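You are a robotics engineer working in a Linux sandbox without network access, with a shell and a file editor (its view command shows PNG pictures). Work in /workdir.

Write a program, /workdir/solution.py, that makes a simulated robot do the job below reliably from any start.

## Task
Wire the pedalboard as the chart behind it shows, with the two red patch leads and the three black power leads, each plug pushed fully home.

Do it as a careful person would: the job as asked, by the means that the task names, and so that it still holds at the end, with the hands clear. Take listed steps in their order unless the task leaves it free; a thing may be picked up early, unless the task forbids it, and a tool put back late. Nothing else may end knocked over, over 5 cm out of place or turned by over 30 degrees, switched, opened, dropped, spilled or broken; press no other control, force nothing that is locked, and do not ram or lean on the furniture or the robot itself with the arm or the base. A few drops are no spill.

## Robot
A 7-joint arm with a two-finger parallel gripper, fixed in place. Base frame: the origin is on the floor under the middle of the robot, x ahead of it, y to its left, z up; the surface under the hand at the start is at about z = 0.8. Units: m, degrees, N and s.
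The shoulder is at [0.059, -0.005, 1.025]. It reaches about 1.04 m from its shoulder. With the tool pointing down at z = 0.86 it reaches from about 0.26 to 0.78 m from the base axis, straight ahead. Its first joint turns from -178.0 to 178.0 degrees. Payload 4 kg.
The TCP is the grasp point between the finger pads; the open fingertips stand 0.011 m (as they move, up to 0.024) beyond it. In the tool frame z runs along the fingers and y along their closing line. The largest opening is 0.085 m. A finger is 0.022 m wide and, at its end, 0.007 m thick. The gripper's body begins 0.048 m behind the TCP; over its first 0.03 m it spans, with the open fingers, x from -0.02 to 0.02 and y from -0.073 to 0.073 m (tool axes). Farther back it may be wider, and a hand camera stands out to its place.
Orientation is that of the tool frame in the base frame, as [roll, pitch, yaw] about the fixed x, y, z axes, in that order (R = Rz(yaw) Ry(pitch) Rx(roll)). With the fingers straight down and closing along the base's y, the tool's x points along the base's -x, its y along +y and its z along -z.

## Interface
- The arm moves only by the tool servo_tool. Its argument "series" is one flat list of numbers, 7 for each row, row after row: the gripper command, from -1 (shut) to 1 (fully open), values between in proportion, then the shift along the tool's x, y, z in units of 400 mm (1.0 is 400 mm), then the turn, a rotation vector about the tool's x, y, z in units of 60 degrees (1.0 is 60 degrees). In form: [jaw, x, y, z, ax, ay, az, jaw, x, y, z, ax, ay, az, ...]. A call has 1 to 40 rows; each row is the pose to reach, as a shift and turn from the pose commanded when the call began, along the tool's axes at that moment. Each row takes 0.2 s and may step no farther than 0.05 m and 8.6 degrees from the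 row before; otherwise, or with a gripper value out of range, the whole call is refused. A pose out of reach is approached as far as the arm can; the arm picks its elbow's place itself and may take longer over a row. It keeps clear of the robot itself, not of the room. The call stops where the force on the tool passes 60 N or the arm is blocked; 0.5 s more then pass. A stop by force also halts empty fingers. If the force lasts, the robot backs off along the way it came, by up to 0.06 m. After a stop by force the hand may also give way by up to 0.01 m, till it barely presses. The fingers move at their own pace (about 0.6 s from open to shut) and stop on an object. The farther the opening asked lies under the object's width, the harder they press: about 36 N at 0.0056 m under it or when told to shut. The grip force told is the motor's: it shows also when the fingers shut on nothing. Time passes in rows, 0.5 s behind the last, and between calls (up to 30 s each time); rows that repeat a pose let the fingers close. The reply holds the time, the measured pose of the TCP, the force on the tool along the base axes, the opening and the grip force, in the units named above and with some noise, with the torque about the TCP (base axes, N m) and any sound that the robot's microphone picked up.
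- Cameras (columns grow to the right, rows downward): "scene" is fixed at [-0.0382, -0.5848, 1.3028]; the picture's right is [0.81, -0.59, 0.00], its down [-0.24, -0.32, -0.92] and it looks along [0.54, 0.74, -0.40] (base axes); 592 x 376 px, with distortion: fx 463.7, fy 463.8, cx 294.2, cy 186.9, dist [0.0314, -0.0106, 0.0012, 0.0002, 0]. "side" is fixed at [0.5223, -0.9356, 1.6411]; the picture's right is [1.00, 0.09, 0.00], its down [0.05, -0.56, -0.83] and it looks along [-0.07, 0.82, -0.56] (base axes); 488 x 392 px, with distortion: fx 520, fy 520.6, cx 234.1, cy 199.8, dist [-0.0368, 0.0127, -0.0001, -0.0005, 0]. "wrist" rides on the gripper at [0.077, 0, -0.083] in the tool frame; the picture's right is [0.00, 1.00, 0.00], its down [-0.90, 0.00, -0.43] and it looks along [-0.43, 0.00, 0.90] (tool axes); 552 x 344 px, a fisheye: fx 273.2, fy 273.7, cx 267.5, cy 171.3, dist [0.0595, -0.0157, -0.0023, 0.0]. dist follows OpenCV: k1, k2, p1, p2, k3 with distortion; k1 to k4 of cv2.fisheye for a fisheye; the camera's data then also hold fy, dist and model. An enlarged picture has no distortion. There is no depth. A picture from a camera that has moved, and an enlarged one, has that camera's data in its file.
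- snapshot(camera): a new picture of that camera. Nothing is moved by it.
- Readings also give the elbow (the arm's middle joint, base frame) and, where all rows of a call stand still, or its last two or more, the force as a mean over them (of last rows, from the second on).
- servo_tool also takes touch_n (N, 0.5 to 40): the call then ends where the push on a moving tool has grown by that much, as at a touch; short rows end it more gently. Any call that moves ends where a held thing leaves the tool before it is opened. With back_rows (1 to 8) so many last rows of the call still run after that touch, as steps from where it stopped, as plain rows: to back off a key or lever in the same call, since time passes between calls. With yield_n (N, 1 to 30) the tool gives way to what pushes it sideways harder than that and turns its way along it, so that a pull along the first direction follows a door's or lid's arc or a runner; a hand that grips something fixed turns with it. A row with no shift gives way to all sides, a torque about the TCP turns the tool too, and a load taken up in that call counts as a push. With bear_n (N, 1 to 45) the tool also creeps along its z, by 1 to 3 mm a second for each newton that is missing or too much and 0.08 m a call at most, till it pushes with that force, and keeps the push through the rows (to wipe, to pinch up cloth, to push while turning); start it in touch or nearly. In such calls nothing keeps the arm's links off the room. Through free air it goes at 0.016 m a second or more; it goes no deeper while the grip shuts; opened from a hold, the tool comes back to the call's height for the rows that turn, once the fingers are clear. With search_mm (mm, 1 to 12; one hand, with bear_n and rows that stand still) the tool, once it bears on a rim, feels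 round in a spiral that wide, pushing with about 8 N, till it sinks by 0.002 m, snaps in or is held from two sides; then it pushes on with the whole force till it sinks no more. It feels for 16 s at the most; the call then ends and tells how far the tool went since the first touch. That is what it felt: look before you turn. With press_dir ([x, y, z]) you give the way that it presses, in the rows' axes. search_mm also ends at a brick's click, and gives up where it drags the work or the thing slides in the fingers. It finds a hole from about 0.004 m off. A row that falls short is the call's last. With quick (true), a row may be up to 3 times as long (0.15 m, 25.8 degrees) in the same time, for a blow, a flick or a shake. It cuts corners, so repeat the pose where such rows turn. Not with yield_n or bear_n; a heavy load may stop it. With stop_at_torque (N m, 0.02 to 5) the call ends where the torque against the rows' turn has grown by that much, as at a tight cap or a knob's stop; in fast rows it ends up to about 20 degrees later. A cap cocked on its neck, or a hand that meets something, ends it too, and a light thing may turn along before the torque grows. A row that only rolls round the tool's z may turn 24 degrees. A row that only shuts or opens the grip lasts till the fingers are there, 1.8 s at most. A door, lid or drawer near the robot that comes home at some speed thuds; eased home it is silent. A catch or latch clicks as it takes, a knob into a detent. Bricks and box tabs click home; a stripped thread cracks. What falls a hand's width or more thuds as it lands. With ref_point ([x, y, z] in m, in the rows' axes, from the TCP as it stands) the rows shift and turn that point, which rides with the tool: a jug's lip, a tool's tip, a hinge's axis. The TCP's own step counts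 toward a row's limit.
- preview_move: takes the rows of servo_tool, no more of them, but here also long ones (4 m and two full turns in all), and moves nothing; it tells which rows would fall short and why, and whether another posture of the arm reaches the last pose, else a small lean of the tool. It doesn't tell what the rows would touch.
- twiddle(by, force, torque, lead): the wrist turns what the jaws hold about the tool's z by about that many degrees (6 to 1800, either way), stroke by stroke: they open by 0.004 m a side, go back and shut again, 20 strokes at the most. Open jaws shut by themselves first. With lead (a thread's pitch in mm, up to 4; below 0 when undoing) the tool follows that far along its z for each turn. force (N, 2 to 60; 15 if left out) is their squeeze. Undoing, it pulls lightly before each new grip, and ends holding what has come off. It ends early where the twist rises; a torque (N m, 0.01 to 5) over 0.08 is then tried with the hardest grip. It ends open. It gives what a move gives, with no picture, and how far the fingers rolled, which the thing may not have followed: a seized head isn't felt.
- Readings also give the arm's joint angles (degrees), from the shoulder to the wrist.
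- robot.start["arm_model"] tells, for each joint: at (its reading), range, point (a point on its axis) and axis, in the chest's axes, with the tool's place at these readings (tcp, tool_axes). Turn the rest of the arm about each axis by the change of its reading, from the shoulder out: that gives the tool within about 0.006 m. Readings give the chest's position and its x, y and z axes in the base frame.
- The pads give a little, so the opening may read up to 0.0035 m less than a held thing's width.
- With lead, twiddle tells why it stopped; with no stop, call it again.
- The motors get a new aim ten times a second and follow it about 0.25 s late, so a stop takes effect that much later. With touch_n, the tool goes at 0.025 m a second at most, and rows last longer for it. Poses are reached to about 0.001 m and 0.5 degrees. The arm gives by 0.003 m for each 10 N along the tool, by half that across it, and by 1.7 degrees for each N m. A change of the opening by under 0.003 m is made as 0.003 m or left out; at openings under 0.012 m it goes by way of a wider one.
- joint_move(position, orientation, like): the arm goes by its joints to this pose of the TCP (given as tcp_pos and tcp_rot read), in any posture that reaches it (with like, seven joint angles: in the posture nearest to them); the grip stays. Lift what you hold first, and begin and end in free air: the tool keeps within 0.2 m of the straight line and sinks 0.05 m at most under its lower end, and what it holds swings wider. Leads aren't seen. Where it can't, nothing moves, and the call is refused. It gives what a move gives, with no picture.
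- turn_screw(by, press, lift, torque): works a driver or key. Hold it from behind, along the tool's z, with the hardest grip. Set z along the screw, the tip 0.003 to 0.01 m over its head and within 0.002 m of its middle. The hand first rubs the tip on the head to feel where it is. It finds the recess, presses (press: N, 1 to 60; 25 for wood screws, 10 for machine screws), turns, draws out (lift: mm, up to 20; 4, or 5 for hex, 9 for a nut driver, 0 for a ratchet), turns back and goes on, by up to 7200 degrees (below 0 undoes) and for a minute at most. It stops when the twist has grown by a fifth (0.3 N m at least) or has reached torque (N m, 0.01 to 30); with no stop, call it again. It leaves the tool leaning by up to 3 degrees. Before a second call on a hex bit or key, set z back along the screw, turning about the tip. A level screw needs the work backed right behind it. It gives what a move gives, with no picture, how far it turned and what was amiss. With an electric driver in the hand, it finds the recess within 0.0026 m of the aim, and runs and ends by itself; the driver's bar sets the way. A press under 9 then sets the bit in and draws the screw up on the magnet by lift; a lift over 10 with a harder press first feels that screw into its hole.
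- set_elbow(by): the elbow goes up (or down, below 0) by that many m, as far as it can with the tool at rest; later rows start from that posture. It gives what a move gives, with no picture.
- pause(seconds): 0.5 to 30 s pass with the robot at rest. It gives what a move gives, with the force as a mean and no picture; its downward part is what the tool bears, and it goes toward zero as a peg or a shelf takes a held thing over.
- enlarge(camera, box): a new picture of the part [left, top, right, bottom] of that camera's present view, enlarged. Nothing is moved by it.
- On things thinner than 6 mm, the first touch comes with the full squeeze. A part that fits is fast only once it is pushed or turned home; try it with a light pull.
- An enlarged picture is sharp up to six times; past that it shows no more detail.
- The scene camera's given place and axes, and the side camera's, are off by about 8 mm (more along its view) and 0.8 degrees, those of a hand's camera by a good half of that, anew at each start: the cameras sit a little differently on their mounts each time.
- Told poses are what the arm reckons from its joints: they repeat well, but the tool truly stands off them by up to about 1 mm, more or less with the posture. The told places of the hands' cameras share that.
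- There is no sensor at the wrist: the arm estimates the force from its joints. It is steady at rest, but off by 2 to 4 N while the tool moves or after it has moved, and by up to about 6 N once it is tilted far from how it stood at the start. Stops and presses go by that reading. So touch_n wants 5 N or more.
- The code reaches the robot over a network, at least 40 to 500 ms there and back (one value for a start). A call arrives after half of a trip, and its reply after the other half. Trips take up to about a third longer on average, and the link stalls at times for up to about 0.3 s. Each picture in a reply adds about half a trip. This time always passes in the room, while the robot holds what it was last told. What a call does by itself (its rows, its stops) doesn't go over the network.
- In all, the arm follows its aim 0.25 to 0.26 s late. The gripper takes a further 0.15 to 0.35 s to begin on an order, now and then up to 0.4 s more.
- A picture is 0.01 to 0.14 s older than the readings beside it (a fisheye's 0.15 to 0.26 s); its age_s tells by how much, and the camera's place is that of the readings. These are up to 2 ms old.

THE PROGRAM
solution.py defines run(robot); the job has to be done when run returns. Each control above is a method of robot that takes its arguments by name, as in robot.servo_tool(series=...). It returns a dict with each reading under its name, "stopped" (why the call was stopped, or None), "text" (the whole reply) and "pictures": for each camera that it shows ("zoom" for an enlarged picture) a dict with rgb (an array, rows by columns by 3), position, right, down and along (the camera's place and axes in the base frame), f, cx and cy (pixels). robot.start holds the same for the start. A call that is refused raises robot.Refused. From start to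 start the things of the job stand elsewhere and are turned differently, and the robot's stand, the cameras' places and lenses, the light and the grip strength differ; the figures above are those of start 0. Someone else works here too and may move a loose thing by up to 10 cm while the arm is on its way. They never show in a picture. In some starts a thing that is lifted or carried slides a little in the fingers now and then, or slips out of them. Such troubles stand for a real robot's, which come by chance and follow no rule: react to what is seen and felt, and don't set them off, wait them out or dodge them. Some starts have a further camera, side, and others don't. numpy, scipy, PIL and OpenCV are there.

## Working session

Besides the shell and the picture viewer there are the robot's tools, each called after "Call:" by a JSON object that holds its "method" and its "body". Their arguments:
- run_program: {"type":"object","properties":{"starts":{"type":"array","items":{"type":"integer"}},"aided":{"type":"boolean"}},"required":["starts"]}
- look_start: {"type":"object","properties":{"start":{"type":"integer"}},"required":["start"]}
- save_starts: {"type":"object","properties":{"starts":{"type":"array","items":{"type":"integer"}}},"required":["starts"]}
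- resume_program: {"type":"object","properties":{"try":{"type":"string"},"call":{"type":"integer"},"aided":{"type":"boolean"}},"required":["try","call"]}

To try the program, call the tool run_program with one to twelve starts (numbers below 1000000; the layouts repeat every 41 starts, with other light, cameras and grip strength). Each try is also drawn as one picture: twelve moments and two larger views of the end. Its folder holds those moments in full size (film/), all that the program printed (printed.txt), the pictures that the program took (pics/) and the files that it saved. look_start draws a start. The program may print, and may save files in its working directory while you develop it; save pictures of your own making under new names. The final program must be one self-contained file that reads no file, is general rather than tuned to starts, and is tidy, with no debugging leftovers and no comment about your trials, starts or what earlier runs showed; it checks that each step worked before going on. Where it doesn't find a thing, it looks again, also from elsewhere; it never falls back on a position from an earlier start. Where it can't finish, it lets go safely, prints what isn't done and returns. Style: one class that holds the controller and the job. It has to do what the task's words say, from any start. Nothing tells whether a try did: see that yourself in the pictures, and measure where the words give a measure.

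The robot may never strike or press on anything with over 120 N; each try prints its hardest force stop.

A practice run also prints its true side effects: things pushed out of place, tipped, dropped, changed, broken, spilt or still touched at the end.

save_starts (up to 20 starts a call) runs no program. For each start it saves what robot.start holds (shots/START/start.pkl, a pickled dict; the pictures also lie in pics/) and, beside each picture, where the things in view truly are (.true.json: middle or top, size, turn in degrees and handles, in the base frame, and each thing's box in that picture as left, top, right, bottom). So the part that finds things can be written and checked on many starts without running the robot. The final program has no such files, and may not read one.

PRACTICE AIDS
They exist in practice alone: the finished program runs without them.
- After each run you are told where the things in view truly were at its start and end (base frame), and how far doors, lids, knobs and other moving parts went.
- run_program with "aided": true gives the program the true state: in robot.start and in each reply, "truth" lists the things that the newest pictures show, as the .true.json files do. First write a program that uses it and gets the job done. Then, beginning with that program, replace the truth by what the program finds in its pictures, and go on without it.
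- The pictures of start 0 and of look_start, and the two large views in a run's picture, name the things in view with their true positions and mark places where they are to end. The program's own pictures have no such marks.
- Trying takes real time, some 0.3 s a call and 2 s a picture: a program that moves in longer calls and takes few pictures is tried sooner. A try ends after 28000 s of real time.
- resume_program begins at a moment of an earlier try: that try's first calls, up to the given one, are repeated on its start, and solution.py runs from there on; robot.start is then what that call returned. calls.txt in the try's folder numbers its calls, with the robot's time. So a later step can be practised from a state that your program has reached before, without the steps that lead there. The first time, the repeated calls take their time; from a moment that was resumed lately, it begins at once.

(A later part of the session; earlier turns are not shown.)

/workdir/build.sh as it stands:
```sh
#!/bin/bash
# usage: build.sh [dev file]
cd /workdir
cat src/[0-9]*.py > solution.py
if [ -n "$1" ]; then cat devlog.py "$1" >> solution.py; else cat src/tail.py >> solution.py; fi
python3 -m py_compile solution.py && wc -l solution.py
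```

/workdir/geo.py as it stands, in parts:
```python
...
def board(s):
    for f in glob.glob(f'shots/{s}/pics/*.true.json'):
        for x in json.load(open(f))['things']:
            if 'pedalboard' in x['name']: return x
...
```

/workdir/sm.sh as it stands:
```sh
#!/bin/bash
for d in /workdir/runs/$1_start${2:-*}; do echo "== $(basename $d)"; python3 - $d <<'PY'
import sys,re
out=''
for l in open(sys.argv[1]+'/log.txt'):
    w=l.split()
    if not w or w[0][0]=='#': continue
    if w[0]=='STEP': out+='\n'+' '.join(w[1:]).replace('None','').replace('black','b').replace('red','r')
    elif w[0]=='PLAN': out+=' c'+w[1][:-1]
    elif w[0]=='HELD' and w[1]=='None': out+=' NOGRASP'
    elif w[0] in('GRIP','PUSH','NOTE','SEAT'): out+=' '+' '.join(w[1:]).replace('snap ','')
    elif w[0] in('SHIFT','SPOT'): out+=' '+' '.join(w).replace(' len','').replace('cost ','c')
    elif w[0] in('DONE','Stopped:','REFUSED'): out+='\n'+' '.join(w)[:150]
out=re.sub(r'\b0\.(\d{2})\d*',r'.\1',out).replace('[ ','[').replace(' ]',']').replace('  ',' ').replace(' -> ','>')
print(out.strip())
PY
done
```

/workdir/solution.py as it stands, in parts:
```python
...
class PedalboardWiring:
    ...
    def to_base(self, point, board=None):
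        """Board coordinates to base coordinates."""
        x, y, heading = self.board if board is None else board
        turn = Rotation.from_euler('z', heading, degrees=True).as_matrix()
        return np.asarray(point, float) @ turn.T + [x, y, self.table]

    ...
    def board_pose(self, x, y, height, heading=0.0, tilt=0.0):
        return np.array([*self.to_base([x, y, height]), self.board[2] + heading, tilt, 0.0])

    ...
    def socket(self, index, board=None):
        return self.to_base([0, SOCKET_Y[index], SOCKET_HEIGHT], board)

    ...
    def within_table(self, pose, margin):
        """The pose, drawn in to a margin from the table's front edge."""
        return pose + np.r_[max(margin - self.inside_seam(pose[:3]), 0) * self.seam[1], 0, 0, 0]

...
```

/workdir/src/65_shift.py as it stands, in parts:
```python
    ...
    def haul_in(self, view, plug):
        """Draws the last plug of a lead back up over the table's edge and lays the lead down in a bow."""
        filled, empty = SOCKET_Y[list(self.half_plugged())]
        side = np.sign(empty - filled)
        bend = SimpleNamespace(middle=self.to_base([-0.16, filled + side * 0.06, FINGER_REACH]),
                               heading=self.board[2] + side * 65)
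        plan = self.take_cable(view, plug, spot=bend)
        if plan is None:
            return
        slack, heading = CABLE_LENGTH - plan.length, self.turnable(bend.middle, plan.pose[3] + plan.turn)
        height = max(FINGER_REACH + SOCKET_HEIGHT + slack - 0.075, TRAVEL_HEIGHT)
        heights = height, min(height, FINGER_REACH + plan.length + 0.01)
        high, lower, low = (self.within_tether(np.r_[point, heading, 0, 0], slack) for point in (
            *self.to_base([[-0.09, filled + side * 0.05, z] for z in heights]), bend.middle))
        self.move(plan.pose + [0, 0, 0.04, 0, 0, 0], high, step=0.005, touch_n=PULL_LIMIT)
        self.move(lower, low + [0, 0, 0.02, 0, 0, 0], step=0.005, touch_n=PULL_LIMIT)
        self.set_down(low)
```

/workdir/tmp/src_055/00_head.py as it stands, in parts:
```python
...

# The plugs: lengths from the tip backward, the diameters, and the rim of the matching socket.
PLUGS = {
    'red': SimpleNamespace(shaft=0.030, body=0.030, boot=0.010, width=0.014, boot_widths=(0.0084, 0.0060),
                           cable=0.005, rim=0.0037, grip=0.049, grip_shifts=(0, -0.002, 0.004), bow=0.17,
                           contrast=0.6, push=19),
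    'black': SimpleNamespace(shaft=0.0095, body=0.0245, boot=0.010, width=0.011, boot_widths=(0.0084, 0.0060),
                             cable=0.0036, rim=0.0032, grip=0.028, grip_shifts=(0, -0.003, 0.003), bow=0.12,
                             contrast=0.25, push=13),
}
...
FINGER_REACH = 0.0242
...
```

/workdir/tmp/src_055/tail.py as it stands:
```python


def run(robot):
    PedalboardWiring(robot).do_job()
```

Call:
{"method": "resume_program", "body": {"try": "054_start275", "call": 412}}

```text
start 275: the program ran to its end; ended at 1396 s after 195 calls; force stops 0; side effects: none; picture: runs/059_start275/film.png
truly, at the start (base frame, m): red patch lead middle [0.324, 0.55, 0.803]; patch plug middle [0.377, 0.443, 0.807], turned 138.0 degrees; patch plug middle [0.414, 0.473, 0.807], turned -152.0 degrees; red patch lead middle [0.601, 0.273, 0.803]; patch plug middle [0.495, 0.327, 0.807], turned -146.0 degrees; patch plug middle [0.525, 0.365, 0.807], turned -154.0 degrees; black power lead middle [0.16, 0.556, 0.802]; power plug middle [0.229, 0.468, 0.805], turned -140.0 degrees; power plug middle [0.259, 0.505, 0.805], turned 146.0 degrees; black power lead middle [0.395, 0.326, 0.802]; power plug middle [0.295, 0.376, 0.805], turned -139.0 degrees; power plug middle [0.326, 0.414, 0.805], turned 64.0 degrees; black power lead middle [0.546, 0.161, 0.802]; power plug middle [0.464, 0.238, 0.805], turned -154.0 degrees; power plug middle [0.504, 0.265, 0.805], turned 54.0 degrees; pedalboard middle [0.547, 0.5, 0.845], turned -48.0 degrees
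truly, at the end (base frame, m): red patch lead middle [0.322, 0.482, 0.827]; patch plug middle [0.428, 0.535, 0.849], turned -49.0 degrees; patch plug middle [0.385, 0.581, 0.849], turned 136.0 degrees; red patch lead middle [0.464, 0.348, 0.828]; patch plug middle [0.469, 0.489, 0.849], turned -45.0 degrees; patch plug middle [0.612, 0.331, 0.849], turned 130.0 degrees; black power lead middle [0.405, 0.417, 0.828]; power plug middle [0.535, 0.405, 0.849], turned -70.0 degrees; power plug middle [0.443, 0.507, 0.849], turned 135.0 degrees; black power lead middle [0.364, 0.458, 0.84]; power plug middle [0.359, 0.6, 0.849], turned -54.0 degrees; power plug middle [0.512, 0.431, 0.849], turned 114.0 degrees; black power lead middle [0.516, 0.27, 0.826]; power plug middle [0.559, 0.379, 0.849], turned -44.0 degrees; power plug middle [0.627, 0.303, 0.849], turned 4.0 degrees; pedalboard middle [0.547, 0.5, 0.845], turned -48.0 degrees
```

```bash
cd /workdir; ./sm.sh 059 | cut -c1-150; ./sm.sh 054 | sed -n '/start275/,/DONE/p' | tail -n 9 | cut -c1-150
```

```text
== 059_start275
1 b [-.10 -.00] 156>1 nomeasure guess [-.37 .03]
2 b [-.36 .03] -177>1 HAUL SHIFT .13 back .19
3 b [-.02 .01] -28>1 c11.5 SPOT [-.08 .24] 60 SHIFT .13 back .20
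4 b [-.07 .02] 118>1 nomeasure SPOT [-.11 .22] 66 SHIFT .10 back .17 nopinch
5 b [-.07 .03] -48>1 c3.3 nose SPOT [-.11 .22] 64 SHIFT .12 back .12
6 b [-.10 .04] -55>1 c0.0 nose SPOT [-.18 .06] 74 SHIFT .07 back .09
7 b [-.12 .02] -6>1 nomeasure SPOT [-.19 .06] 82 SHIFT .03 back .08
8 b [-.17 .05] 54>1 c1.1 F13 d10.6 >10.6
DONE 10 195
11 b [-.27 .00] 154>1 nomeasure guess [-.27 .01]
12 b [-.15 0.1] 109>6 c0.5 nose SPOT [-.14 .23] 109 SHIFT .16 back .22 held GIVEWAY guess [-.26 -.02]
13 b [-.21 .18] 133>6 c0.0 DRAW F10 d9.0 >9.4 guess [-.37 .03]
14 b [-.37 .02] -177>1 HAUL SHIFT .13 back .17 held
15 b [-.09 .09] 9>1 c1.6 SPOT [-.08 .23] 59 SHIFT .09 back .02
16 b [-.12 .11] -140>1 c2.4 SPOT [-.12 .22] 68 SHIFT .05 back .02 nopinch
17 b [-.12 .11] -136>1 c2.4 SPOT [-.12 .22] 67 SHIFT .01 back .02
18 b [-.09 .20] 28>1 c0.0 F13 d10.4 >10.5
DONE 10 542
```

```bash
cd /workdir; python3 - <<'E'
def sub(a,b):
    global s
    assert s.count(a)==1,a; s=s.replace(a,b)
p='src/65_shift.py'; s=open(p).read()
sub('''        bend = SimpleNamespace(middle=self.to_base([-0.16, filled + side * 0.06, FINGER_REACH]),
                               heading=self.board[2] + side * 65)
''','''        place = self.within_table(self.board_pose(-0.18, filled + side * 0.06, FINGER_REACH), 0.065)
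        bend = SimpleNamespace(middle=place[:3], heading=self.board[2] + side * (90 - PLUGS[plug.colour].springback))
''')
open(p,'w').write(s)
p='src/00_head.py'; s=open(p).read()
sub("contrast=0.6, push=19","springback=25, contrast=0.6, push=19"); sub("contrast=0.25, push=13","springback=0, contrast=0.25, push=13")
sub("# The plugs: lengths from the tip backward, the diameters, and the rim of the matching socket.\n",
"""# The plugs: lengths from the tip backward, diameters, the rim of the matching socket, where they are gripped,
# how their cables like to lie, how much their edges stand out in a picture, and the push that seats them (N).
""")
open(p,'w').write(s)
E
./build.sh; awk 'length>120{print FILENAME": "FNR": "length}' solution.py; grep -nE "print\(|open\(|pickle|imwrite|truth|start [0-9]|trial|TODO" solution.py | cut -c1-140
```

```text
1773 solution.py
818:                trial, parts = self.shifted(plug, change), [change / [0.01, 0.01, 0.01, 10, 10]]
820:                    misses = self.project(picture, self.plug_outline(trial, picture['position'])[0]) - pixels
1764:                print(f'Stopped: {trouble}.')
1766:            print('Not done: no lead is plugged in.')
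1769:                print(f'Not done: the {colour} lead from {SOCKET_NAMES[first]} to {SOCKET_NAMES[second]}.')
```

```bash
cd /workdir; sed -i 's/trial, parts = /moved, parts = /; s/self.plug_outline(trial, /self.plug_outline(moved, /' src/50_leads.py; ./build.sh; grep -c trial solution.py; cp solution.py tmp/final_a.py; md5sum solution.py
```

```text
1773 solution.py
0
76caa7a8cfe5457e0a13413b9bcb1ece  solution.py
```

Call:
{"method": "run_program", "body": {"starts": [287,294,40,295,296,300,305,310,312,317,322,326]}}

```text
start 287: the program ran to its end; ended at 1133 s after 468 calls; force stops 0; side effects: none; picture: runs/060_start287/film.png
truly, at the start (base frame, m): red patch lead middle [0.482, 0.27, 0.803]; patch plug middle [0.47, 0.152, 0.807], turned 105.0 degrees; patch plug middle [0.518, 0.156, 0.807], turned 175.0 degrees; red patch lead middle [0.461, -0.103, 0.804]; patch plug middle [0.438, 0.015, 0.807], turned 178.0 degrees; patch plug middle [0.486, 0.014, 0.807], turned 179.0 degrees; black power lead middle [0.339, 0.38, 0.802]; power plug middle [0.338, 0.268, 0.805], turned -179.0 degrees; power plug middle [0.384, 0.278, 0.805], turned 107.0 degrees; black power lead middle [0.404, 0.05, 0.802]; power plug middle [0.378, 0.157, 0.805], turned 176.0 degrees; power plug middle [0.426, 0.16, 0.805], turned 14.0 degrees; black power lead middle [0.43, -0.216, 0.802]; power plug middle [0.414, -0.105, 0.805], turned 166.0 degrees; power plug middle [0.462, -0.109, 0.805], turned 5.0 degrees; pedalboard middle [0.619, 0.053, 0.845], turned -91.0 degrees
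truly, at the end (base frame, m): red patch lead middle [0.442, 0.192, 0.827]; patch plug middle [0.556, 0.16, 0.849], turned 97.0 degrees; patch plug middle [0.556, 0.223, 0.849], turned 92.0 degrees; red patch lead middle [0.452, -0.008, 0.83]; patch plug middle [0.555, 0.098, 0.849], turned -87.0 degrees; patch plug middle [0.552, -0.115, 0.849], turned 86.0 degrees; black power lead middle [0.455, 0.143, 0.835]; power plug middle [0.547, 0.027, 0.849], turned -95.0 degrees; power plug middle [0.55, 0.254, 0.849], turned 96.0 degrees; black power lead middle [0.448, 0.055, 0.83]; power plug middle [0.548, 0.129, 0.849], turned 82.0 degrees; power plug middle [0.546, -0.008, 0.849], turned 88.0 degrees; black power lead middle [0.441, -0.096, 0.827]; power plug middle [0.546, -0.043, 0.849], turned 80.0 degrees; power plug middle [0.544, -0.146, 0.849], turned 83.0 degrees; pedalboard middle [0.619, 0.053, 0.845], turned -91.0 degrees

start 294: the program ran to its end; ended at 1453 s after 588 calls; force stops 0; side effects: none; picture: runs/060_start294/film.png
truly, at the start (base frame, m): red patch lead middle [0.341, 0.458, 0.803]; patch plug middle [0.374, 0.343, 0.807], turned 30.0 degrees; patch plug middle [0.416, 0.365, 0.807], turned -161.0 degrees; red patch lead middle [0.544, 0.098, 0.803]; patch plug middle [0.484, 0.203, 0.807], turned 176.0 degrees; patch plug middle [0.53, 0.215, 0.807], turned 48.0 degrees; black power lead middle [0.165, 0.5, 0.802]; power plug middle [0.172, 0.389, 0.805], turned -176.0 degrees; power plug middle [0.218, 0.402, 0.805], turned 141.0 degrees; black power lead middle [0.429, 0.128, 0.802]; power plug middle [0.373, 0.224, 0.805], turned -173.0 degrees; power plug middle [0.419, 0.239, 0.805], turned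 31.0 degrees; black power lead middle [0.524, 0.008, 0.802]; power plug middle [0.456, 0.097, 0.806], turned -16.0 degrees; power plug middle [0.499, 0.118, 0.805], turned 30.0 degrees; pedalboard middle [0.532, 0.396, 0.845], turned -44.0 degrees
truly, at the end (base frame, m): red patch lead middle [0.308, 0.363, 0.827]; patch plug middle [0.41, 0.423, 0.849], turned -144.0 degrees; patch plug middle [0.365, 0.466, 0.849], turned 156.0 degrees; red patch lead middle [0.468, 0.231, 0.845]; patch plug middle [0.455, 0.38, 0.849], turned 119.0 degrees; patch plug middle [0.608, 0.232, 0.849], turned 130.0 degrees; black power lead middle [0.359, 0.334, 0.841]; power plug middle [0.501, 0.325, 0.849], turned 108.0 degrees; power plug middle [0.337, 0.483, 0.849], turned 135.0 degrees; black power lead middle [0.402, 0.275, 0.842]; power plug middle [0.427, 0.396, 0.849], turned -40.0 degrees; power plug middle [0.526, 0.301, 0.849], turned 141.0 degrees; black power lead middle [0.514, 0.225, 0.829]; power plug middle [0.551, 0.276, 0.849], turned 137.0 degrees; power plug middle [0.625, 0.205, 0.849], turned -20.0 degrees; pedalboard middle [0.531, 0.396, 0.845], turned -44.0 degrees

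start 40: the program ran to its end; ended at 870 s after 392 calls; force stops 0; side effects: none; picture: runs/060_start40/film.png
truly, at the start (base frame, m): red patch lead middle [0.165, 0.643, 0.803]; patch plug middle [0.215, 0.535, 0.807], turned 135.0 degrees; patch plug middle [0.253, 0.563, 0.807], turned -155.0 degrees; red patch lead middle [0.464, 0.346, 0.803]; patch plug middle [0.359, 0.403, 0.807], turned -147.0 degrees; patch plug middle [0.39, 0.44, 0.807], turned -152.0 degrees; black power lead middle [0.049, 0.681, 0.802]; power plug middle [0.097, 0.579, 0.805], turned 90.0 degrees; power plug middle [0.135, 0.609, 0.805], turned -150.0 degrees; black power lead middle [0.361, 0.353, 0.802]; power plug middle [0.265, 0.41, 0.805], turned -144.0 degrees; power plug middle [0.298, 0.445, 0.805], turned 61.0 degrees; black power lead middle [0.531, 0.142, 0.802]; power plug middle [0.445, 0.212, 0.805], turned -145.0 degrees; power plug middle [0.482, 0.242, 0.805], turned 48.0 degrees
truly, at the end (base frame, m): red patch lead middle [0.224, 0.51, 0.826]; patch plug middle [0.326, 0.568, 0.849], turned 138.0 degrees; patch plug middle [0.282, 0.613, 0.849], turned 137.0 degrees; red patch lead middle [0.382, 0.386, 0.838]; patch plug middle [0.37, 0.523, 0.849], turned -47.0 degrees; patch plug middle [0.518, 0.371, 0.849], turned -47.0 degrees; black power lead middle [0.271, 0.482, 0.836]; power plug middle [0.414, 0.467, 0.849], turned -69.0 degrees; power plug middle [0.256, 0.63, 0.849], turned 136.0 degrees; black power lead middle [0.319, 0.421, 0.821]; power plug middle [0.343, 0.541, 0.849], turned -41.0 degrees; power plug middle [0.439, 0.442, 0.849], turned 96.0 degrees; black power lead middle [0.417, 0.314, 0.832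]; power plug middle [0.463, 0.417, 0.849], turned 137.0 degrees; power plug middle [0.535, 0.344, 0.849], turned 133.0 degrees; pedalboard middle [0.447, 0.537, 0.845], turned -46.0 degrees

start 295: the program ran to its end; ended at 1076 s after 474 calls; force stops 0; side effects: none; picture: runs/060_start295/film.png
truly, at the start (base frame, m): red patch lead middle [0.149, 0.579, 0.803]; patch plug middle [0.21, 0.474, 0.807], turned -169.0 degrees; patch plug middle [0.241, 0.51, 0.807], turned -138.0 degrees; red patch lead middle [0.466, 0.268, 0.803]; patch plug middle [0.359, 0.324, 0.807], turned -136.0 degrees; patch plug middle [0.39, 0.358, 0.807], turned -145.0 degrees; black power lead middle [0.067, 0.614, 0.802]; power plug middle [0.09, 0.505, 0.805], turned 173.0 degrees; power plug middle [0.134, 0.525, 0.805], turned -177.0 degrees; black power lead middle [0.385, 0.258, 0.802]; power plug middle [0.282, 0.286, 0.805], turned -125.0 degrees; power plug middle [0.294, 0.334, 0.805], turned 63.0 degrees; black power lead middle [0.463, 0.168, 0.803]; power plug middle [0.351, 0.213, 0.805], turned -133.0 degrees; power plug middle [0.407, 0.26, 0.806], turned -78.0 degrees; pedalboard middle [0.431, 0.481, 0.845], turned -47.0 degrees
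truly, at the end (base frame, m): red patch lead middle [0.199, 0.469, 0.826]; patch plug middle [0.311, 0.514, 0.849], turned 175.0 degrees; patch plug middle [0.268, 0.559, 0.849], turned 136.0 degrees; red patch lead middle [0.354, 0.321, 0.83]; patch plug middle [0.354, 0.468, 0.849], turned -45.0 degrees; patch plug middle [0.499, 0.313, 0.849], turned 130.0 degrees; black power lead middle [0.253, 0.43, 0.835]; power plug middle [0.397, 0.411, 0.849], turned 143.0 degrees; power plug middle [0.241, 0.577, 0.849], turned 134.0 degrees; black power lead middle [0.317, 0.355, 0.832]; power plug middle [0.327, 0.486, 0.849], turned 128.0 degrees; power plug middle [0.421, 0.386, 0.849], turned 132.0 degrees; black power lead middle [0.46, 0.242, 0.84]; power plug middle [0.445, 0.36, 0.849], turned -86.0 degrees; power plug middle [0.516, 0.286, 0.849], turned 144.0 degrees; pedalboard middle [0.431, 0.481, 0.845], turned -47.0 degrees

start 296: the program ran to its end; ended at 1397 s after 594 calls; force stops 0; side effects: none; picture: runs/060_start296/film.png
truly, at the start (base frame, m): red patch lead middle [0.477, 0.253, 0.803]; patch plug middle [0.446, 0.137, 0.807], turned 96.0 degrees; patch plug middle [0.494, 0.135, 0.807], turned 166.0 degrees; red patch lead middle [0.521, -0.097, 0.803]; patch plug middle [0.463, 0.008, 0.807], turned -179.0 degrees; patch plug middle [0.509, 0.022, 0.807], turned 174.0 degrees; black power lead middle [0.367, 0.361, 0.802]; power plug middle [0.364, 0.249, 0.805], turned 15.0 degrees; power plug middle [0.411, 0.258, 0.805], turned 24.0 degrees; black power lead middle [0.407, -0.05, 0.802]; power plug middle [0.37, 0.055, 0.805], turned 176.0 degrees; power plug middle [0.418, 0.061, 0.805], turned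 72.0 degrees; black power lead middle [0.419, -0.216, 0.802]; power plug middle [0.416, -0.105, 0.806], turned -117.0 degrees; power plug middle [0.463, -0.114, 0.805], turned 27.0 degrees
truly, at the end (base frame, m): red patch lead middle [0.426, 0.085, 0.827]; patch plug middle [0.541, 0.057, 0.849], turned -109.0 degrees; patch plug middle [0.54, 0.12, 0.849], turned 95.0 degrees; red patch lead middle [0.445, -0.118, 0.827]; patch plug middle [0.543, -0.005, 0.849], turned -14.0 degrees; patch plug middle [0.548, -0.218, 0.849], turned 88.0 degrees; black power lead middle [0.497, 0.013, 0.846]; power plug middle [0.537, -0.077, 0.849], turned -82.0 degrees; power plug middle [0.532, 0.151, 0.849], turned 171.0 degrees; black power lead middle [0.445, -0.201, 0.832]; power plug middle [0.539, -0.147, 0.849], turned -82.0 degrees; power plug middle [0.541, -0.249, 0.849], turned 91.0 degrees; black power lead middle [0.435, -0.046, 0.824]; power plug middle [0.535, 0.026, 0.849], turned -83.0 degrees; power plug middle [0.538, -0.111, 0.849], turned 87.0 degrees; pedalboard middle [0.609, -0.047, 0.845], turned -89.0 degrees

start 300: the program ran to its end; ended at 840 s after 386 calls; force stops 0; side effects: none; picture: runs/060_start300/film.png
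truly, at the start (base frame, m): red patch lead middle [0.154, 0.576, 0.803]; patch plug middle [0.207, 0.47, 0.807], turned 136.0 degrees; patch plug middle [0.245, 0.499, 0.807], turned -154.0 degrees; red patch lead middle [0.437, 0.272, 0.804]; patch plug middle [0.341, 0.344, 0.807], turned 43.0 degrees; patch plug middle [0.378, 0.374, 0.807], turned 43.0 degrees; black power lead middle [0.029, 0.661, 0.802]; power plug middle [0.051, 0.551, 0.805], turned -173.0 degrees; power plug middle [0.095, 0.57, 0.805], turned -163.0 degrees; black power lead middle [0.228, 0.325, 0.802]; power plug middle [0.138, 0.391, 0.805], turned -149.0 degrees; power plug middle [0.175, 0.423, 0.805], turned 54.0 degrees; black power lead middle [0.487, 0.22, 0.803]; power plug middle [0.376, 0.221, 0.805], turned -126.0 degrees; power plug middle [0.386, 0.268, 0.806], turned -18.0 degrees; pedalboard middle [0.391, 0.513, 0.845], turned -42.0 degrees
truly, at the end (base frame, m): red patch lead middle [0.169, 0.474, 0.826]; patch plug middle [0.269, 0.536, 0.849], turned -47.0 degrees; patch plug middle [0.222, 0.579, 0.849], turned 139.0 degrees; red patch lead middle [0.325, 0.349, 0.827]; patch plug middle [0.315, 0.495, 0.849], turned -40.0 degrees; patch plug middle [0.472, 0.352, 0.849], turned 127.0 degrees; black power lead middle [0.218, 0.448, 0.834]; power plug middle [0.363, 0.441, 0.849], turned -56.0 degrees; power plug middle [0.194, 0.594, 0.849], turned 139.0 degrees; black power lead middle [0.264, 0.393, 0.828]; power plug middle [0.287, 0.51, 0.849], turned -34.0 degrees; power plug middle [0.388, 0.418, 0.849], turned -27.0 degrees; black power lead middle [0.387, 0.28, 0.826]; power plug middle [0.415, 0.394, 0.849], turned 110.0 degrees; power plug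 middle [0.491, 0.325, 0.849], turned 130.0 degrees; pedalboard middle [0.391, 0.513, 0.845], turned -42.0 degrees

start 305: the program ran to its end; ended at 1164 s after 473 calls; force stops 0; side effects: none; picture: runs/060_start305/film.png
truly, at the start (base frame, m): red patch lead middle [0.194, 0.578, 0.803]; patch plug middle [0.227, 0.463, 0.807], turned 128.0 degrees; patch plug middle [0.269, 0.485, 0.807], turned -163.0 degrees; red patch lead middle [0.526, 0.225, 0.803]; patch plug middle [0.417, 0.275, 0.807], turned -143.0 degrees; patch plug middle [0.445, 0.313, 0.807], turned -150.0 degrees; black power lead middle [0.087, 0.618, 0.802]; power plug middle [0.095, 0.506, 0.805], turned -174.0 degrees; power plug middle [0.141, 0.52, 0.805], turned 38.0 degrees; black power lead middle [0.272, 0.361, 0.802]; power plug middle [0.166, 0.396, 0.805], turned -129.0 degrees; power plug middle [0.19, 0.437, 0.805], turned 81.0 degrees; black power lead middle [0.468, 0.176, 0.802]; power plug middle [0.359, 0.2, 0.805], turned -127.0 degrees; power plug middle [0.379, 0.244, 0.805], turned 81.0 degrees
truly, at the end (base frame, m): red patch lead middle [0.169, 0.519, 0.826]; patch plug middle [0.276, 0.568, 0.849], turned -53.0 degrees; patch plug middle [0.235, 0.616, 0.849], turned 134.0 degrees; red patch lead middle [0.306, 0.375, 0.83]; patch plug middle [0.316, 0.52, 0.849], turned 105.0 degrees; patch plug middle [0.453, 0.358, 0.849], turned 128.0 degrees; black power lead middle [0.214, 0.486, 0.834]; power plug middle [0.356, 0.461, 0.849], turned 158.0 degrees; power plug middle [0.21, 0.635, 0.849], turned 132.0 degrees; black power lead middle [0.268, 0.413, 0.831]; power plug middle [0.29, 0.539, 0.849], turned 117.0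 degrees; power plug middle [0.379, 0.434, 0.849], turned 130.0 degrees; black power lead middle [0.354, 0.301, 0.826]; power plug middle [0.401, 0.408, 0.849], turned 92.0 degrees; power plug middle [0.467, 0.329, 0.849], turned 127.0 degrees; pedalboard middle [0.394, 0.529, 0.845], turned -50.0 degrees

start 310: the program ran to its end; ended at 1119 s after 474 calls; force stops 0; side effects: none; picture: runs/060_start310/film.png
truly, at the start (base frame, m): red patch lead middle [0.501, 0.213, 0.803]; patch plug middle [0.458, 0.102, 0.807], turned 90.0 degrees; patch plug middle [0.505, 0.094, 0.807], turned 160.0 degrees; red patch lead middle [0.42, -0.109, 0.803]; patch plug middle [0.467, 0.001, 0.807], turned 131.0 degrees; patch plug middle [0.506, -0.026, 0.807], turned 128.0 degrees; black power lead middle [0.411, 0.301, 0.802]; power plug middle [0.378, 0.194, 0.805], turned 38.0 degrees; power plug middle [0.426, 0.19, 0.805], turned 170.0 degrees; black power lead middle [0.412, -0.147, 0.805]; power plug middle [0.341, -0.061, 0.805], turned -171.0 degrees; power plug middle [0.385, -0.043, 0.805], turned 95.0 degrees; black power lead middle [0.404, -0.335, 0.802]; power plug middle [0.356, -0.234, 0.805], turned -177.0 degrees; power plug middle [0.403, -0.223, 0.805], turned 26.0 degrees; pedalboard middle [0.614, -0.06, 0.845], turned -90.0 degrees
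truly, at the end (base frame, m): red patch lead middle [0.433, 0.076, 0.834]; patch plug middle [0.548, 0.046, 0.849], turned 171.0 degrees; patch plug middle [0.548, 0.109, 0.849], turned 92.0 degrees; red patch lead middle [0.454, -0.137, 0.829]; patch plug middle [0.549, -0.016, 0.849], turned -88.0 degrees; patch plug middle [0.549, -0.229, 0.849], turned 87.0 degrees; black power lead middle [0.451, 0.027, 0.826]; power plug middle [0.541, -0.087, 0.849], turned 144.0 degrees; power plug middle [0.541, 0.14, 0.848], turned 106.0 degrees; black power lead middle [0.446, -0.068, 0.832]; power plug middle [0.541, 0.015, 0.849], turned -77.0 degrees; power plug middle [0.542, -0.122, 0.849], turned -90.0 degrees; black power lead middle [0.437, -0.21, 0.826]; power plug middle [0.542, -0.158, 0.849], turned -84.0 degrees; power plug middle [0.542, -0.26, 0.849], turned 30.0 degrees; pedalboard middle [0.614, -0.06, 0.845], turned -90.0 degrees

start 312: the program ran to its end; ended at 908 s after 388 calls; force stops 0; side effects: none; picture: runs/060_start312/film.png
truly, at the start (base frame, m): red patch lead middle [0.14, 0.608, 0.803]; patch plug middle [0.229, 0.528, 0.807], turned 149.0 degrees; patch plug middle [0.253, 0.569, 0.807], turned -132.0 degrees; red patch lead middle [0.402, 0.351, 0.803]; patch plug middle [0.311, 0.429, 0.807], turned -159.0 degrees; patch plug middle [0.349, 0.459, 0.807], turned -167.0 degrees; black power lead middle [0.009, 0.673, 0.802]; power plug middle [0.074, 0.582, 0.805], turned 49.0 degrees; power plug middle [0.105, 0.619, 0.806], turned -16.0 degrees; black power lead middle [0.291, 0.287, 0.801]; power plug middle [0.235, 0.384, 0.805], turned 18.0 degrees; power plug middle [0.281, 0.398, 0.805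], turned 18.0 degrees; black power lead middle [0.526, 0.145, 0.802]; power plug middle [0.435, 0.211, 0.805], turned -142.0 degrees; power plug middle [0.471, 0.243, 0.805], turned 48.0 degrees; pedalboard middle [0.399, 0.584, 0.845], turned -45.0 degrees
truly, at the end (base frame, m): red patch lead middle [0.18, 0.55, 0.826]; patch plug middle [0.278, 0.612, 0.849], turned -46.0 degrees; patch plug middle [0.233, 0.656, 0.849], turned 139.0 degrees; red patch lead middle [0.327, 0.422, 0.831]; patch plug middle [0.323, 0.569, 0.849], turned -19.0 degrees; patch plug middle [0.474, 0.419, 0.849], turned 133.0 degrees; black power lead middle [0.224, 0.526, 0.834]; power plug middle [0.368, 0.513, 0.849], turned -53.0 degrees; power plug middle [0.206, 0.673, 0.849], turned 138.0 degrees; black power lead middle [0.284, 0.458, 0.831]; power plug middle [0.296, 0.585, 0.849], turned -40.0 degrees; power plug middle [0.393, 0.489, 0.849], turned 136.0 degrees; black power lead middle [0.38, 0.354, 0.827]; power plug middle [0.418, 0.464, 0.849], turned 124.0 degrees; power plug middle [0.491, 0.392, 0.849], turned 132.0 degrees; pedalboard middle [0.4, 0.584, 0.845], turned -45.0 degrees

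start 317: the program ran to its end; ended at 1299 s after 536 calls; force stops 0; side effects: none; picture: runs/060_start317/film.png
truly, at the start (base frame, m): red patch lead middle [0.335, 0.571, 0.803]; patch plug middle [0.394, 0.481, 0.807], turned 97.0 degrees; patch plug middle [0.427, 0.515, 0.807], turned -161.0 degrees; red patch lead middle [0.676, 0.294, 0.803]; patch plug middle [0.56, 0.323, 0.807], turned -128.0 degrees; patch plug middle [0.58, 0.366, 0.807], turned -144.0 degrees; black power lead middle [0.187, 0.662, 0.802]; power plug middle [0.243, 0.565, 0.805], turned 61.0 degrees; power plug middle [0.277, 0.598, 0.805], turned -140.0 degrees; black power lead middle [0.517, 0.33, 0.802]; power plug middle [0.441, 0.41, 0.805], turned -153.0 degrees; power plug middle [0.481, 0.437, 0.805], turned 45.0 degrees; black power lead middle [0.652, 0.162, 0.802]; power plug middle [0.541, 0.175, 0.805], turned -120.0 degrees; power plug middle [0.556, 0.22, 0.805], turned 80.0 degrees
truly, at the end (base frame, m): red patch lead middle [0.31, 0.541, 0.827]; patch plug middle [0.404, 0.593, 0.849], turned -53.0 degrees; patch plug middle [0.358, 0.637, 0.849], turned 139.0 degrees; red patch lead middle [0.453, 0.404, 0.831]; patch plug middle [0.448, 0.55, 0.849], turned 135.0 degrees; patch plug middle [0.601, 0.402, 0.849], turned 134.0 degrees; black power lead middle [0.35, 0.507, 0.837]; power plug middle [0.495, 0.495, 0.849], turned 139.0 degrees; power plug middle [0.331, 0.653, 0.849], turned -170.0 degrees; black power lead middle [0.406, 0.443, 0.831]; power plug middle [0.421, 0.566, 0.849], turned 130.0 degrees; power plug middle [0.52, 0.471, 0.849], turned 133.0 degrees; black power lead middle [0.508, 0.336, 0.826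]; power plug middle [0.545, 0.446, 0.849], turned -22.0 degrees; power plug middle [0.619, 0.375, 0.849], turned 130.0 degrees; pedalboard middle [0.525, 0.566, 0.845], turned -44.0 degrees

start 322: the program ran to its end; ended at 1376 s after 585 calls; force stops 0; side effects: none; picture: runs/060_start322/film.png
truly, at the start (base frame, m): red patch lead middle [0.412, 0.199, 0.803]; patch plug middle [0.455, 0.088, 0.807], turned 131.0 degrees; patch plug middle [0.495, 0.114, 0.807], turned -159.0 degrees; red patch lead middle [0.416, -0.134, 0.804]; patch plug middle [0.442, -0.017, 0.807], turned -23.0 degrees; patch plug middle [0.486, -0.037, 0.807], turned -22.0 degrees; black power lead middle [0.41, 0.395, 0.802]; power plug middle [0.379, 0.287, 0.805], turned 25.0 degrees; power plug middle [0.426, 0.284, 0.805], turned 166.0 degrees; black power lead middle [0.384, -0.019, 0.802]; power plug middle [0.341, 0.078, 0.805], turned -166.0 degrees; power plug middle [0.386, 0.095, 0.805], turned 43.0 degrees; black power lead middle [0.409, -0.25, 0.804]; power plug middle [0.364, -0.146, 0.807], turned -20.0 degrees; power plug middle [0.414, -0.14, 0.807], turned -84.0 degrees; pedalboard middle [0.606, 0.093, 0.845], turned -91.0 degrees
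truly, at the end (base frame, m): red patch lead middle [0.43, 0.234, 0.826]; patch plug middle [0.543, 0.2, 0.849], turned -93.0 degrees; patch plug middle [0.544, 0.263, 0.849], turned 97.0 degrees; red patch lead middle [0.438, 0.031, 0.829]; patch plug middle [0.541, 0.138, 0.849], turned -88.0 degrees; patch plug middle [0.538, -0.075, 0.849], turned 85.0 degrees; black power lead middle [0.443, 0.181, 0.834]; power plug middle [0.533, 0.067, 0.849], turned -95.0 degrees; power plug middle [0.537, 0.294, 0.849], turned 90.0 degrees; black power lead middle [0.436, 0.113, 0.828]; power plug middle [0.535, 0.169, 0.849], turned -69.0 degrees; power plug middle [0.532, 0.031, 0.849], turned 89.0 degrees; black power lead middle [0.439, -0.035, 0.834]; power plug middle [0.53, -0.106, 0.848], turned -86.0 degrees; power plug middle [0.532, -0.004, 0.849], turned 90.0 degrees; pedalboard middle [0.606, 0.093, 0.845], turned -91.0 degrees

start 326: the program ran to its end; ended at 1798 s after 801 calls; force stops 0; side effects: none; picture: runs/060_start326/film.png
truly, at the start (base frame, m): red patch lead middle [0.304, 0.486, 0.803]; patch plug middle [0.331, 0.37, 0.807], turned 27.0 degrees; patch plug middle [0.375, 0.391, 0.807], turned 26.0 degrees; red patch lead middle [0.531, 0.238, 0.803]; patch plug middle [0.423, 0.289, 0.807], turned -144.0 degrees; patch plug middle [0.452, 0.328, 0.807], turned -157.0 degrees; black power lead middle [0.069, 0.527, 0.802]; power plug middle [0.144, 0.444, 0.805], turned 57.0 degrees; power plug middle [0.171, 0.483, 0.805], turned 62.0 degrees; black power lead middle [0.4, 0.226, 0.802]; power plug middle [0.292, 0.254, 0.805], turned -125.0 degrees; power plug middle [0.313, 0.297, 0.805], turned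 86.0 degrees; black power lead middle [0.541, 0.07, 0.802]; power plug middle [0.45, 0.135, 0.805], turned -147.0 degrees; power plug middle [0.485, 0.167, 0.805], turned 66.0 degrees; pedalboard middle [0.528, 0.392, 0.845], turned -47.0 degrees
truly, at the end (base frame, m): red patch lead middle [0.293, 0.377, 0.831]; patch plug middle [0.405, 0.42, 0.849], turned -50.0 degrees; patch plug middle [0.361, 0.465, 0.849], turned 139.0 degrees; red patch lead middle [0.451, 0.229, 0.827]; patch plug middle [0.449, 0.375, 0.849], turned -36.0 degrees; patch plug middle [0.597, 0.223, 0.849], turned 131.0 degrees; black power lead middle [0.354, 0.334, 0.826]; power plug middle [0.493, 0.319, 0.848], turned -59.0 degrees; power plug middle [0.335, 0.482, 0.849], turned 150.0 degrees; black power lead middle [0.418, 0.264, 0.832]; power plug middle [0.422, 0.393, 0.849], turned -38.0 degrees; power plug middle [0.517, 0.294, 0.849], turned -47.0 degrees; black power lead middle [0.503, 0.159, 0.826]; power plug middle [0.542, 0.269, 0.849], turned -41.0 degrees; power plug middle [0.613, 0.195, 0.849], turned 109.0 degrees; pedalboard middle [0.526, 0.389, 0.845], turned -46.0 degrees
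```

```bash
cd /workdir && md5sum solution.py tmp/final_a.py && wc -l solution.py && ls -d runs/060_* && for d in runs/060_*; do echo "== $d: $(wc -l < $d/calls.txt) calls"; cat $d/printed.txt; done
```

```text
76caa7a8cfe5457e0a13413b9bcb1ece  solution.py
76caa7a8cfe5457e0a13413b9bcb1ece  tmp/final_a.py
1773 solution.py
runs/060_start287
runs/060_start294
runs/060_start295
runs/060_start296
runs/060_start300
runs/060_start305
runs/060_start310
runs/060_start312
runs/060_start317
runs/060_start322
runs/060_start326
runs/060_start40
== runs/060_start287: 468 calls
== runs/060_start294: 588 calls
== runs/060_start295: 474 calls
== runs/060_start296: 594 calls
== runs/060_start300: 386 calls
== runs/060_start305: 473 calls
== runs/060_start310: 474 calls
== runs/060_start312: 388 calls
== runs/060_start317: 536 calls
== runs/060_start322: 585 calls
== runs/060_start326: 801 calls
== runs/060_start40: 392 calls
```

```bash
cd /workdir && ls runs/060_326 runs/060_326/film | head -50
```

```text
ls: cannot access 'runs/060_326': No such file or directory
ls: cannot access 'runs/060_326/film': No such file or directory
```

```bash
cd /workdir && ls runs/060_start326 runs/060_start326/film | head -50
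```

```text
runs/060_start326:
calls.txt
film
film.png
pics
printed.txt
solution.py

runs/060_start326/film:
00_0s.png
01_65s.png
02_105s.png
03_177s.png
04_292s.png
05_411s.png
06_636s.png
07_835s.png
08_1040s.png
09_1287s.png
10_1511s.png
11_1798s.png
```

View /workdir/runs/060_start326/film.png

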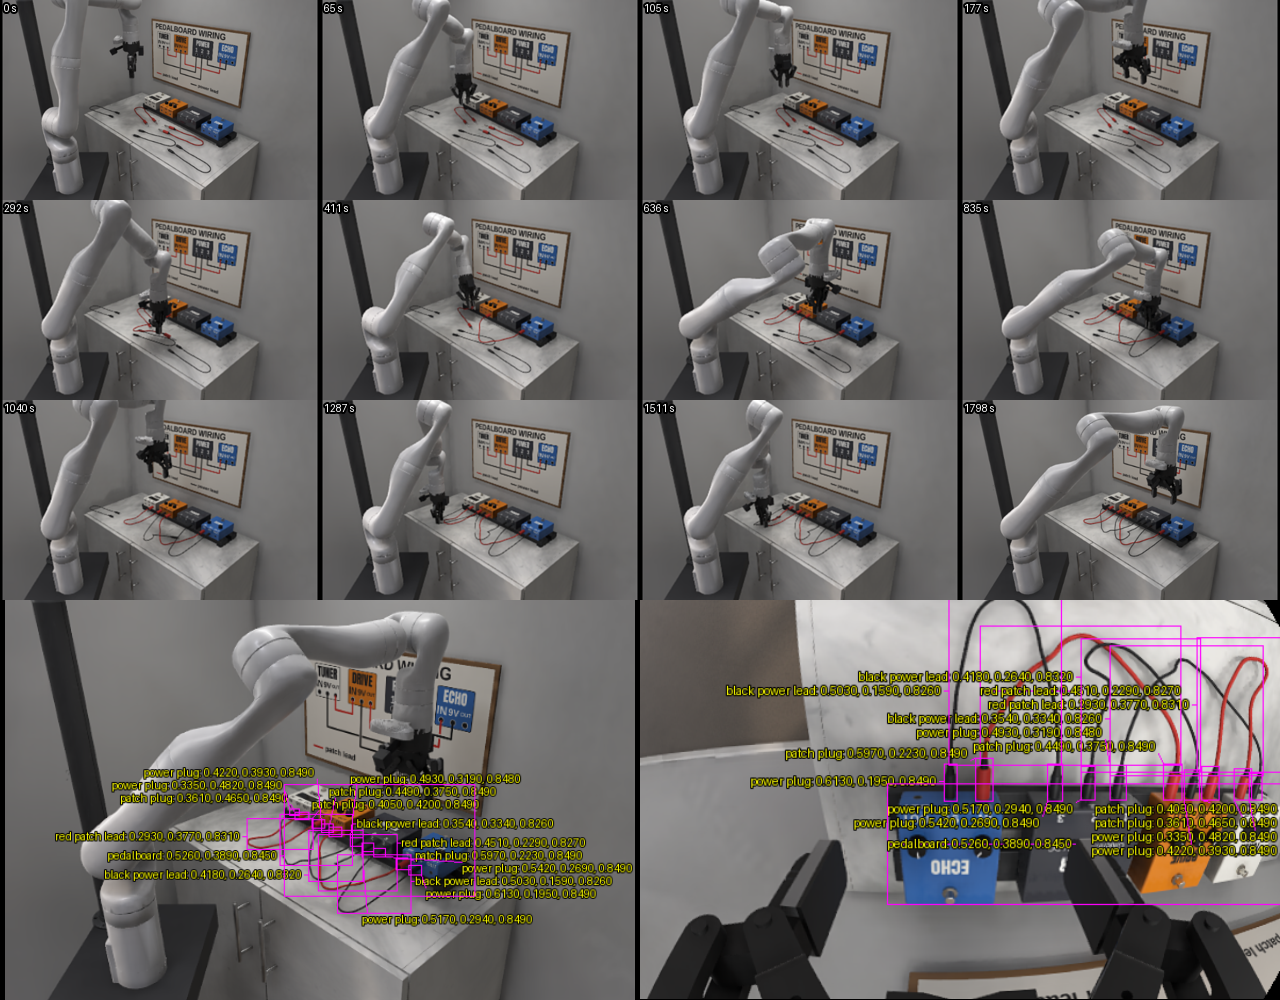

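View /workdir/runs/060_start40/film.png

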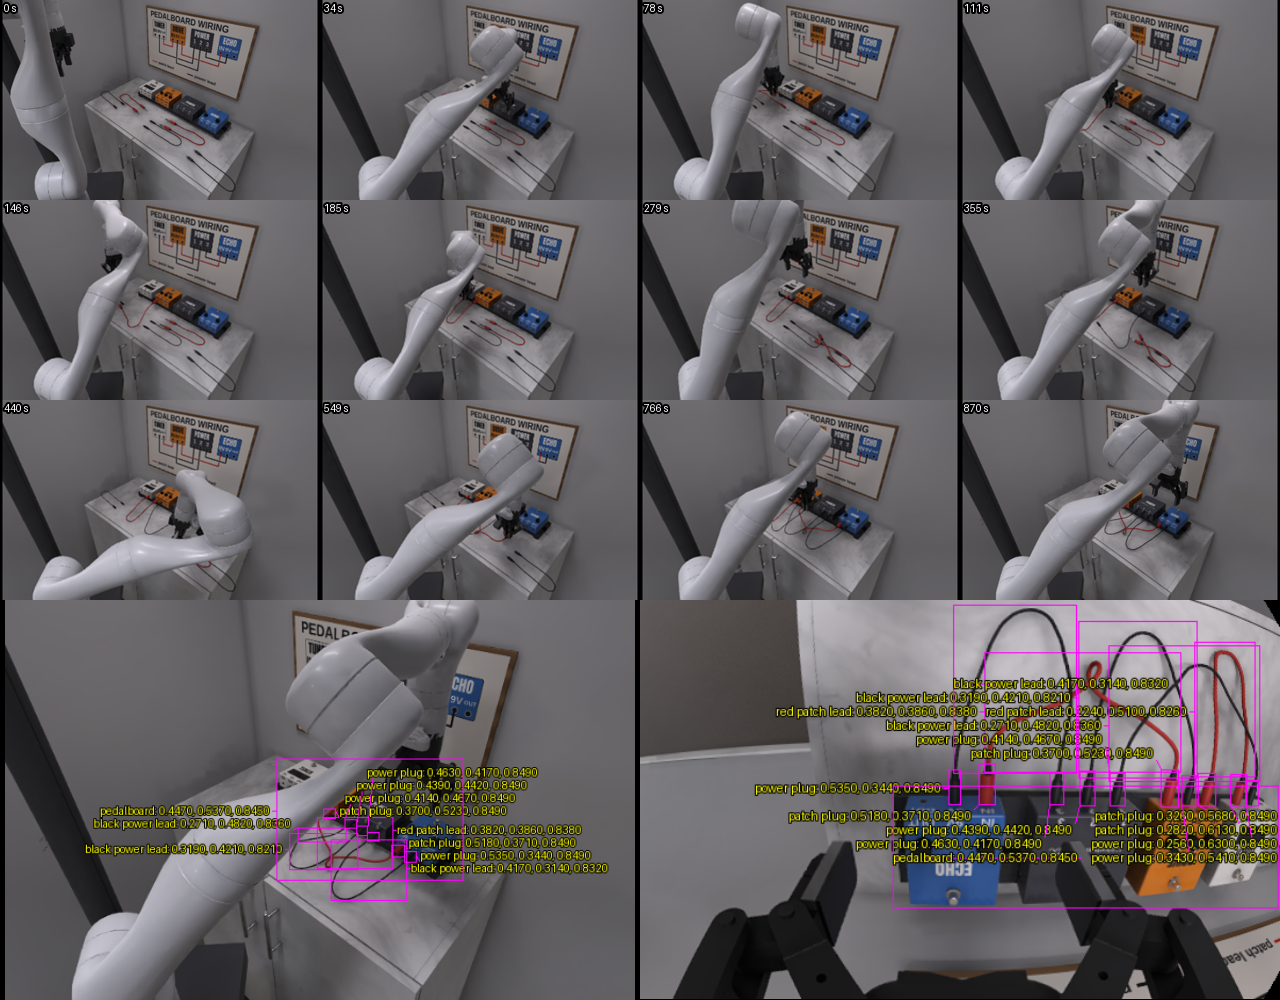

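```bash
cd /workdir && head -c 1500 runs/060_start326/calls.txt; echo; echo ...; for d in runs/060_*; do cmp -s $d/solution.py solution.py && echo "$d same file, last: $(tail -1 $d/calls.txt | cut -c1-80)"; done; echo; cat runs/060_*/calls.txt | sed -E 's/[-0-9.]+/N/g' | cut -c1-110 | sort | uniq -c | sort -rn | head -30
```

```text
1 4.0 s joint_move
2 12.9 s joint_move
3 13.1 s snapshot
4 17.5 s joint_move
5 17.6 s snapshot
6 20.3 s servo_tool
7 20.4 s enlarge
8 22.6 s servo_tool
9 22.7 s enlarge
10 25.2 s servo_tool
11 25.3 s enlarge
12 28.9 s servo_tool
13 29.0 s enlarge
14 31.6 s servo_tool
15 31.7 s enlarge
16 34.2 s servo_tool
17 34.4 s enlarge
18 36.7 s servo_tool
19 36.8 s enlarge
20 39.2 s servo_tool
21 39.3 s enlarge
22 41.9 s servo_tool
23 42.0 s enlarge
24 47.4 s servo_tool
25 50.2 s servo_tool
26 51.2 s joint_move
27 51.3 s snapshot
28 51.5 s enlarge
29 51.7 s enlarge
30 51.8 s enlarge
31 59.4 s servo_tool
32 61.4 s servo_tool
33 61.5 s enlarge
34 63.4 s servo_tool
35 63.5 s enlarge
36 65.4 s servo_tool
37 70.2 s servo_tool
38 72.8 s servo_tool
39 74.2 s servo_tool
40 75.2 s servo_tool
41 78.4 s servo_tool
42 81.6 s servo_tool
43 84.0 s servo_tool
44 87.5 s servo_tool
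45 90.5 s servo_tool
46 91.8 s servo_tool
47 95.2 s servo_tool
48 96.4 s servo_tool
49 105.0 s servo_tool
50 106.6 s servo_tool
51 111.0 s servo_tool
52 112.1 s joint_move
53 112.2 s snapshot
54 114.3 s servo_tool
55 114.4 s enlarge
56 114.5 s enlarge
57 114.7 s enlarge
58 121.8 s servo_tool
59 123.8 s servo_tool
60 123.9 s enlarge
61 126.0 s servo_tool
62 126.1 s enlarge
63 128.1 s servo_tool
64 132.8 s servo_tool
65 135.2 s servo_tool
66 136.8 s servo_tool
67 137.9 s servo_tool
68 141.0 s servo_tool
69 144.2 s servo_tool
70 146.7 s servo_tool
71 149.4 s servo_tool
72 152.2 s servo_tool
73 154.2 s servo_tool
74 157.6 s servo_
...
runs/060_start287 same file, last: 468 1132.5 s servo_tool
runs/060_start294 same file, last: 588 1453.2 s servo_tool
runs/060_start295 same file, last: 474 1076.0 s servo_tool
runs/060_start296 same file, last: 594 1396.7 s servo_tool
runs/060_start300 same file, last: 386 839.9 s servo_tool
runs/060_start305 same file, last: 473 1164.0 s servo_tool
runs/060_start310 same file, last: 474 1118.8 s servo_tool
runs/060_start312 same file, last: 388 908.3 s servo_tool
runs/060_start317 same file, last: 536 1298.4 s servo_tool
runs/060_start322 same file, last: 585 1376.1 s servo_tool
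runs/060_start326 same file, last: 801 1798.0 s servo_tool
runs/060_start40 same file, last: 392 870.0 s servo_tool

   4313 N N s servo_tool
   1390 N N s enlarge
    234 N N s joint_move
    222 N N s snapshot
```

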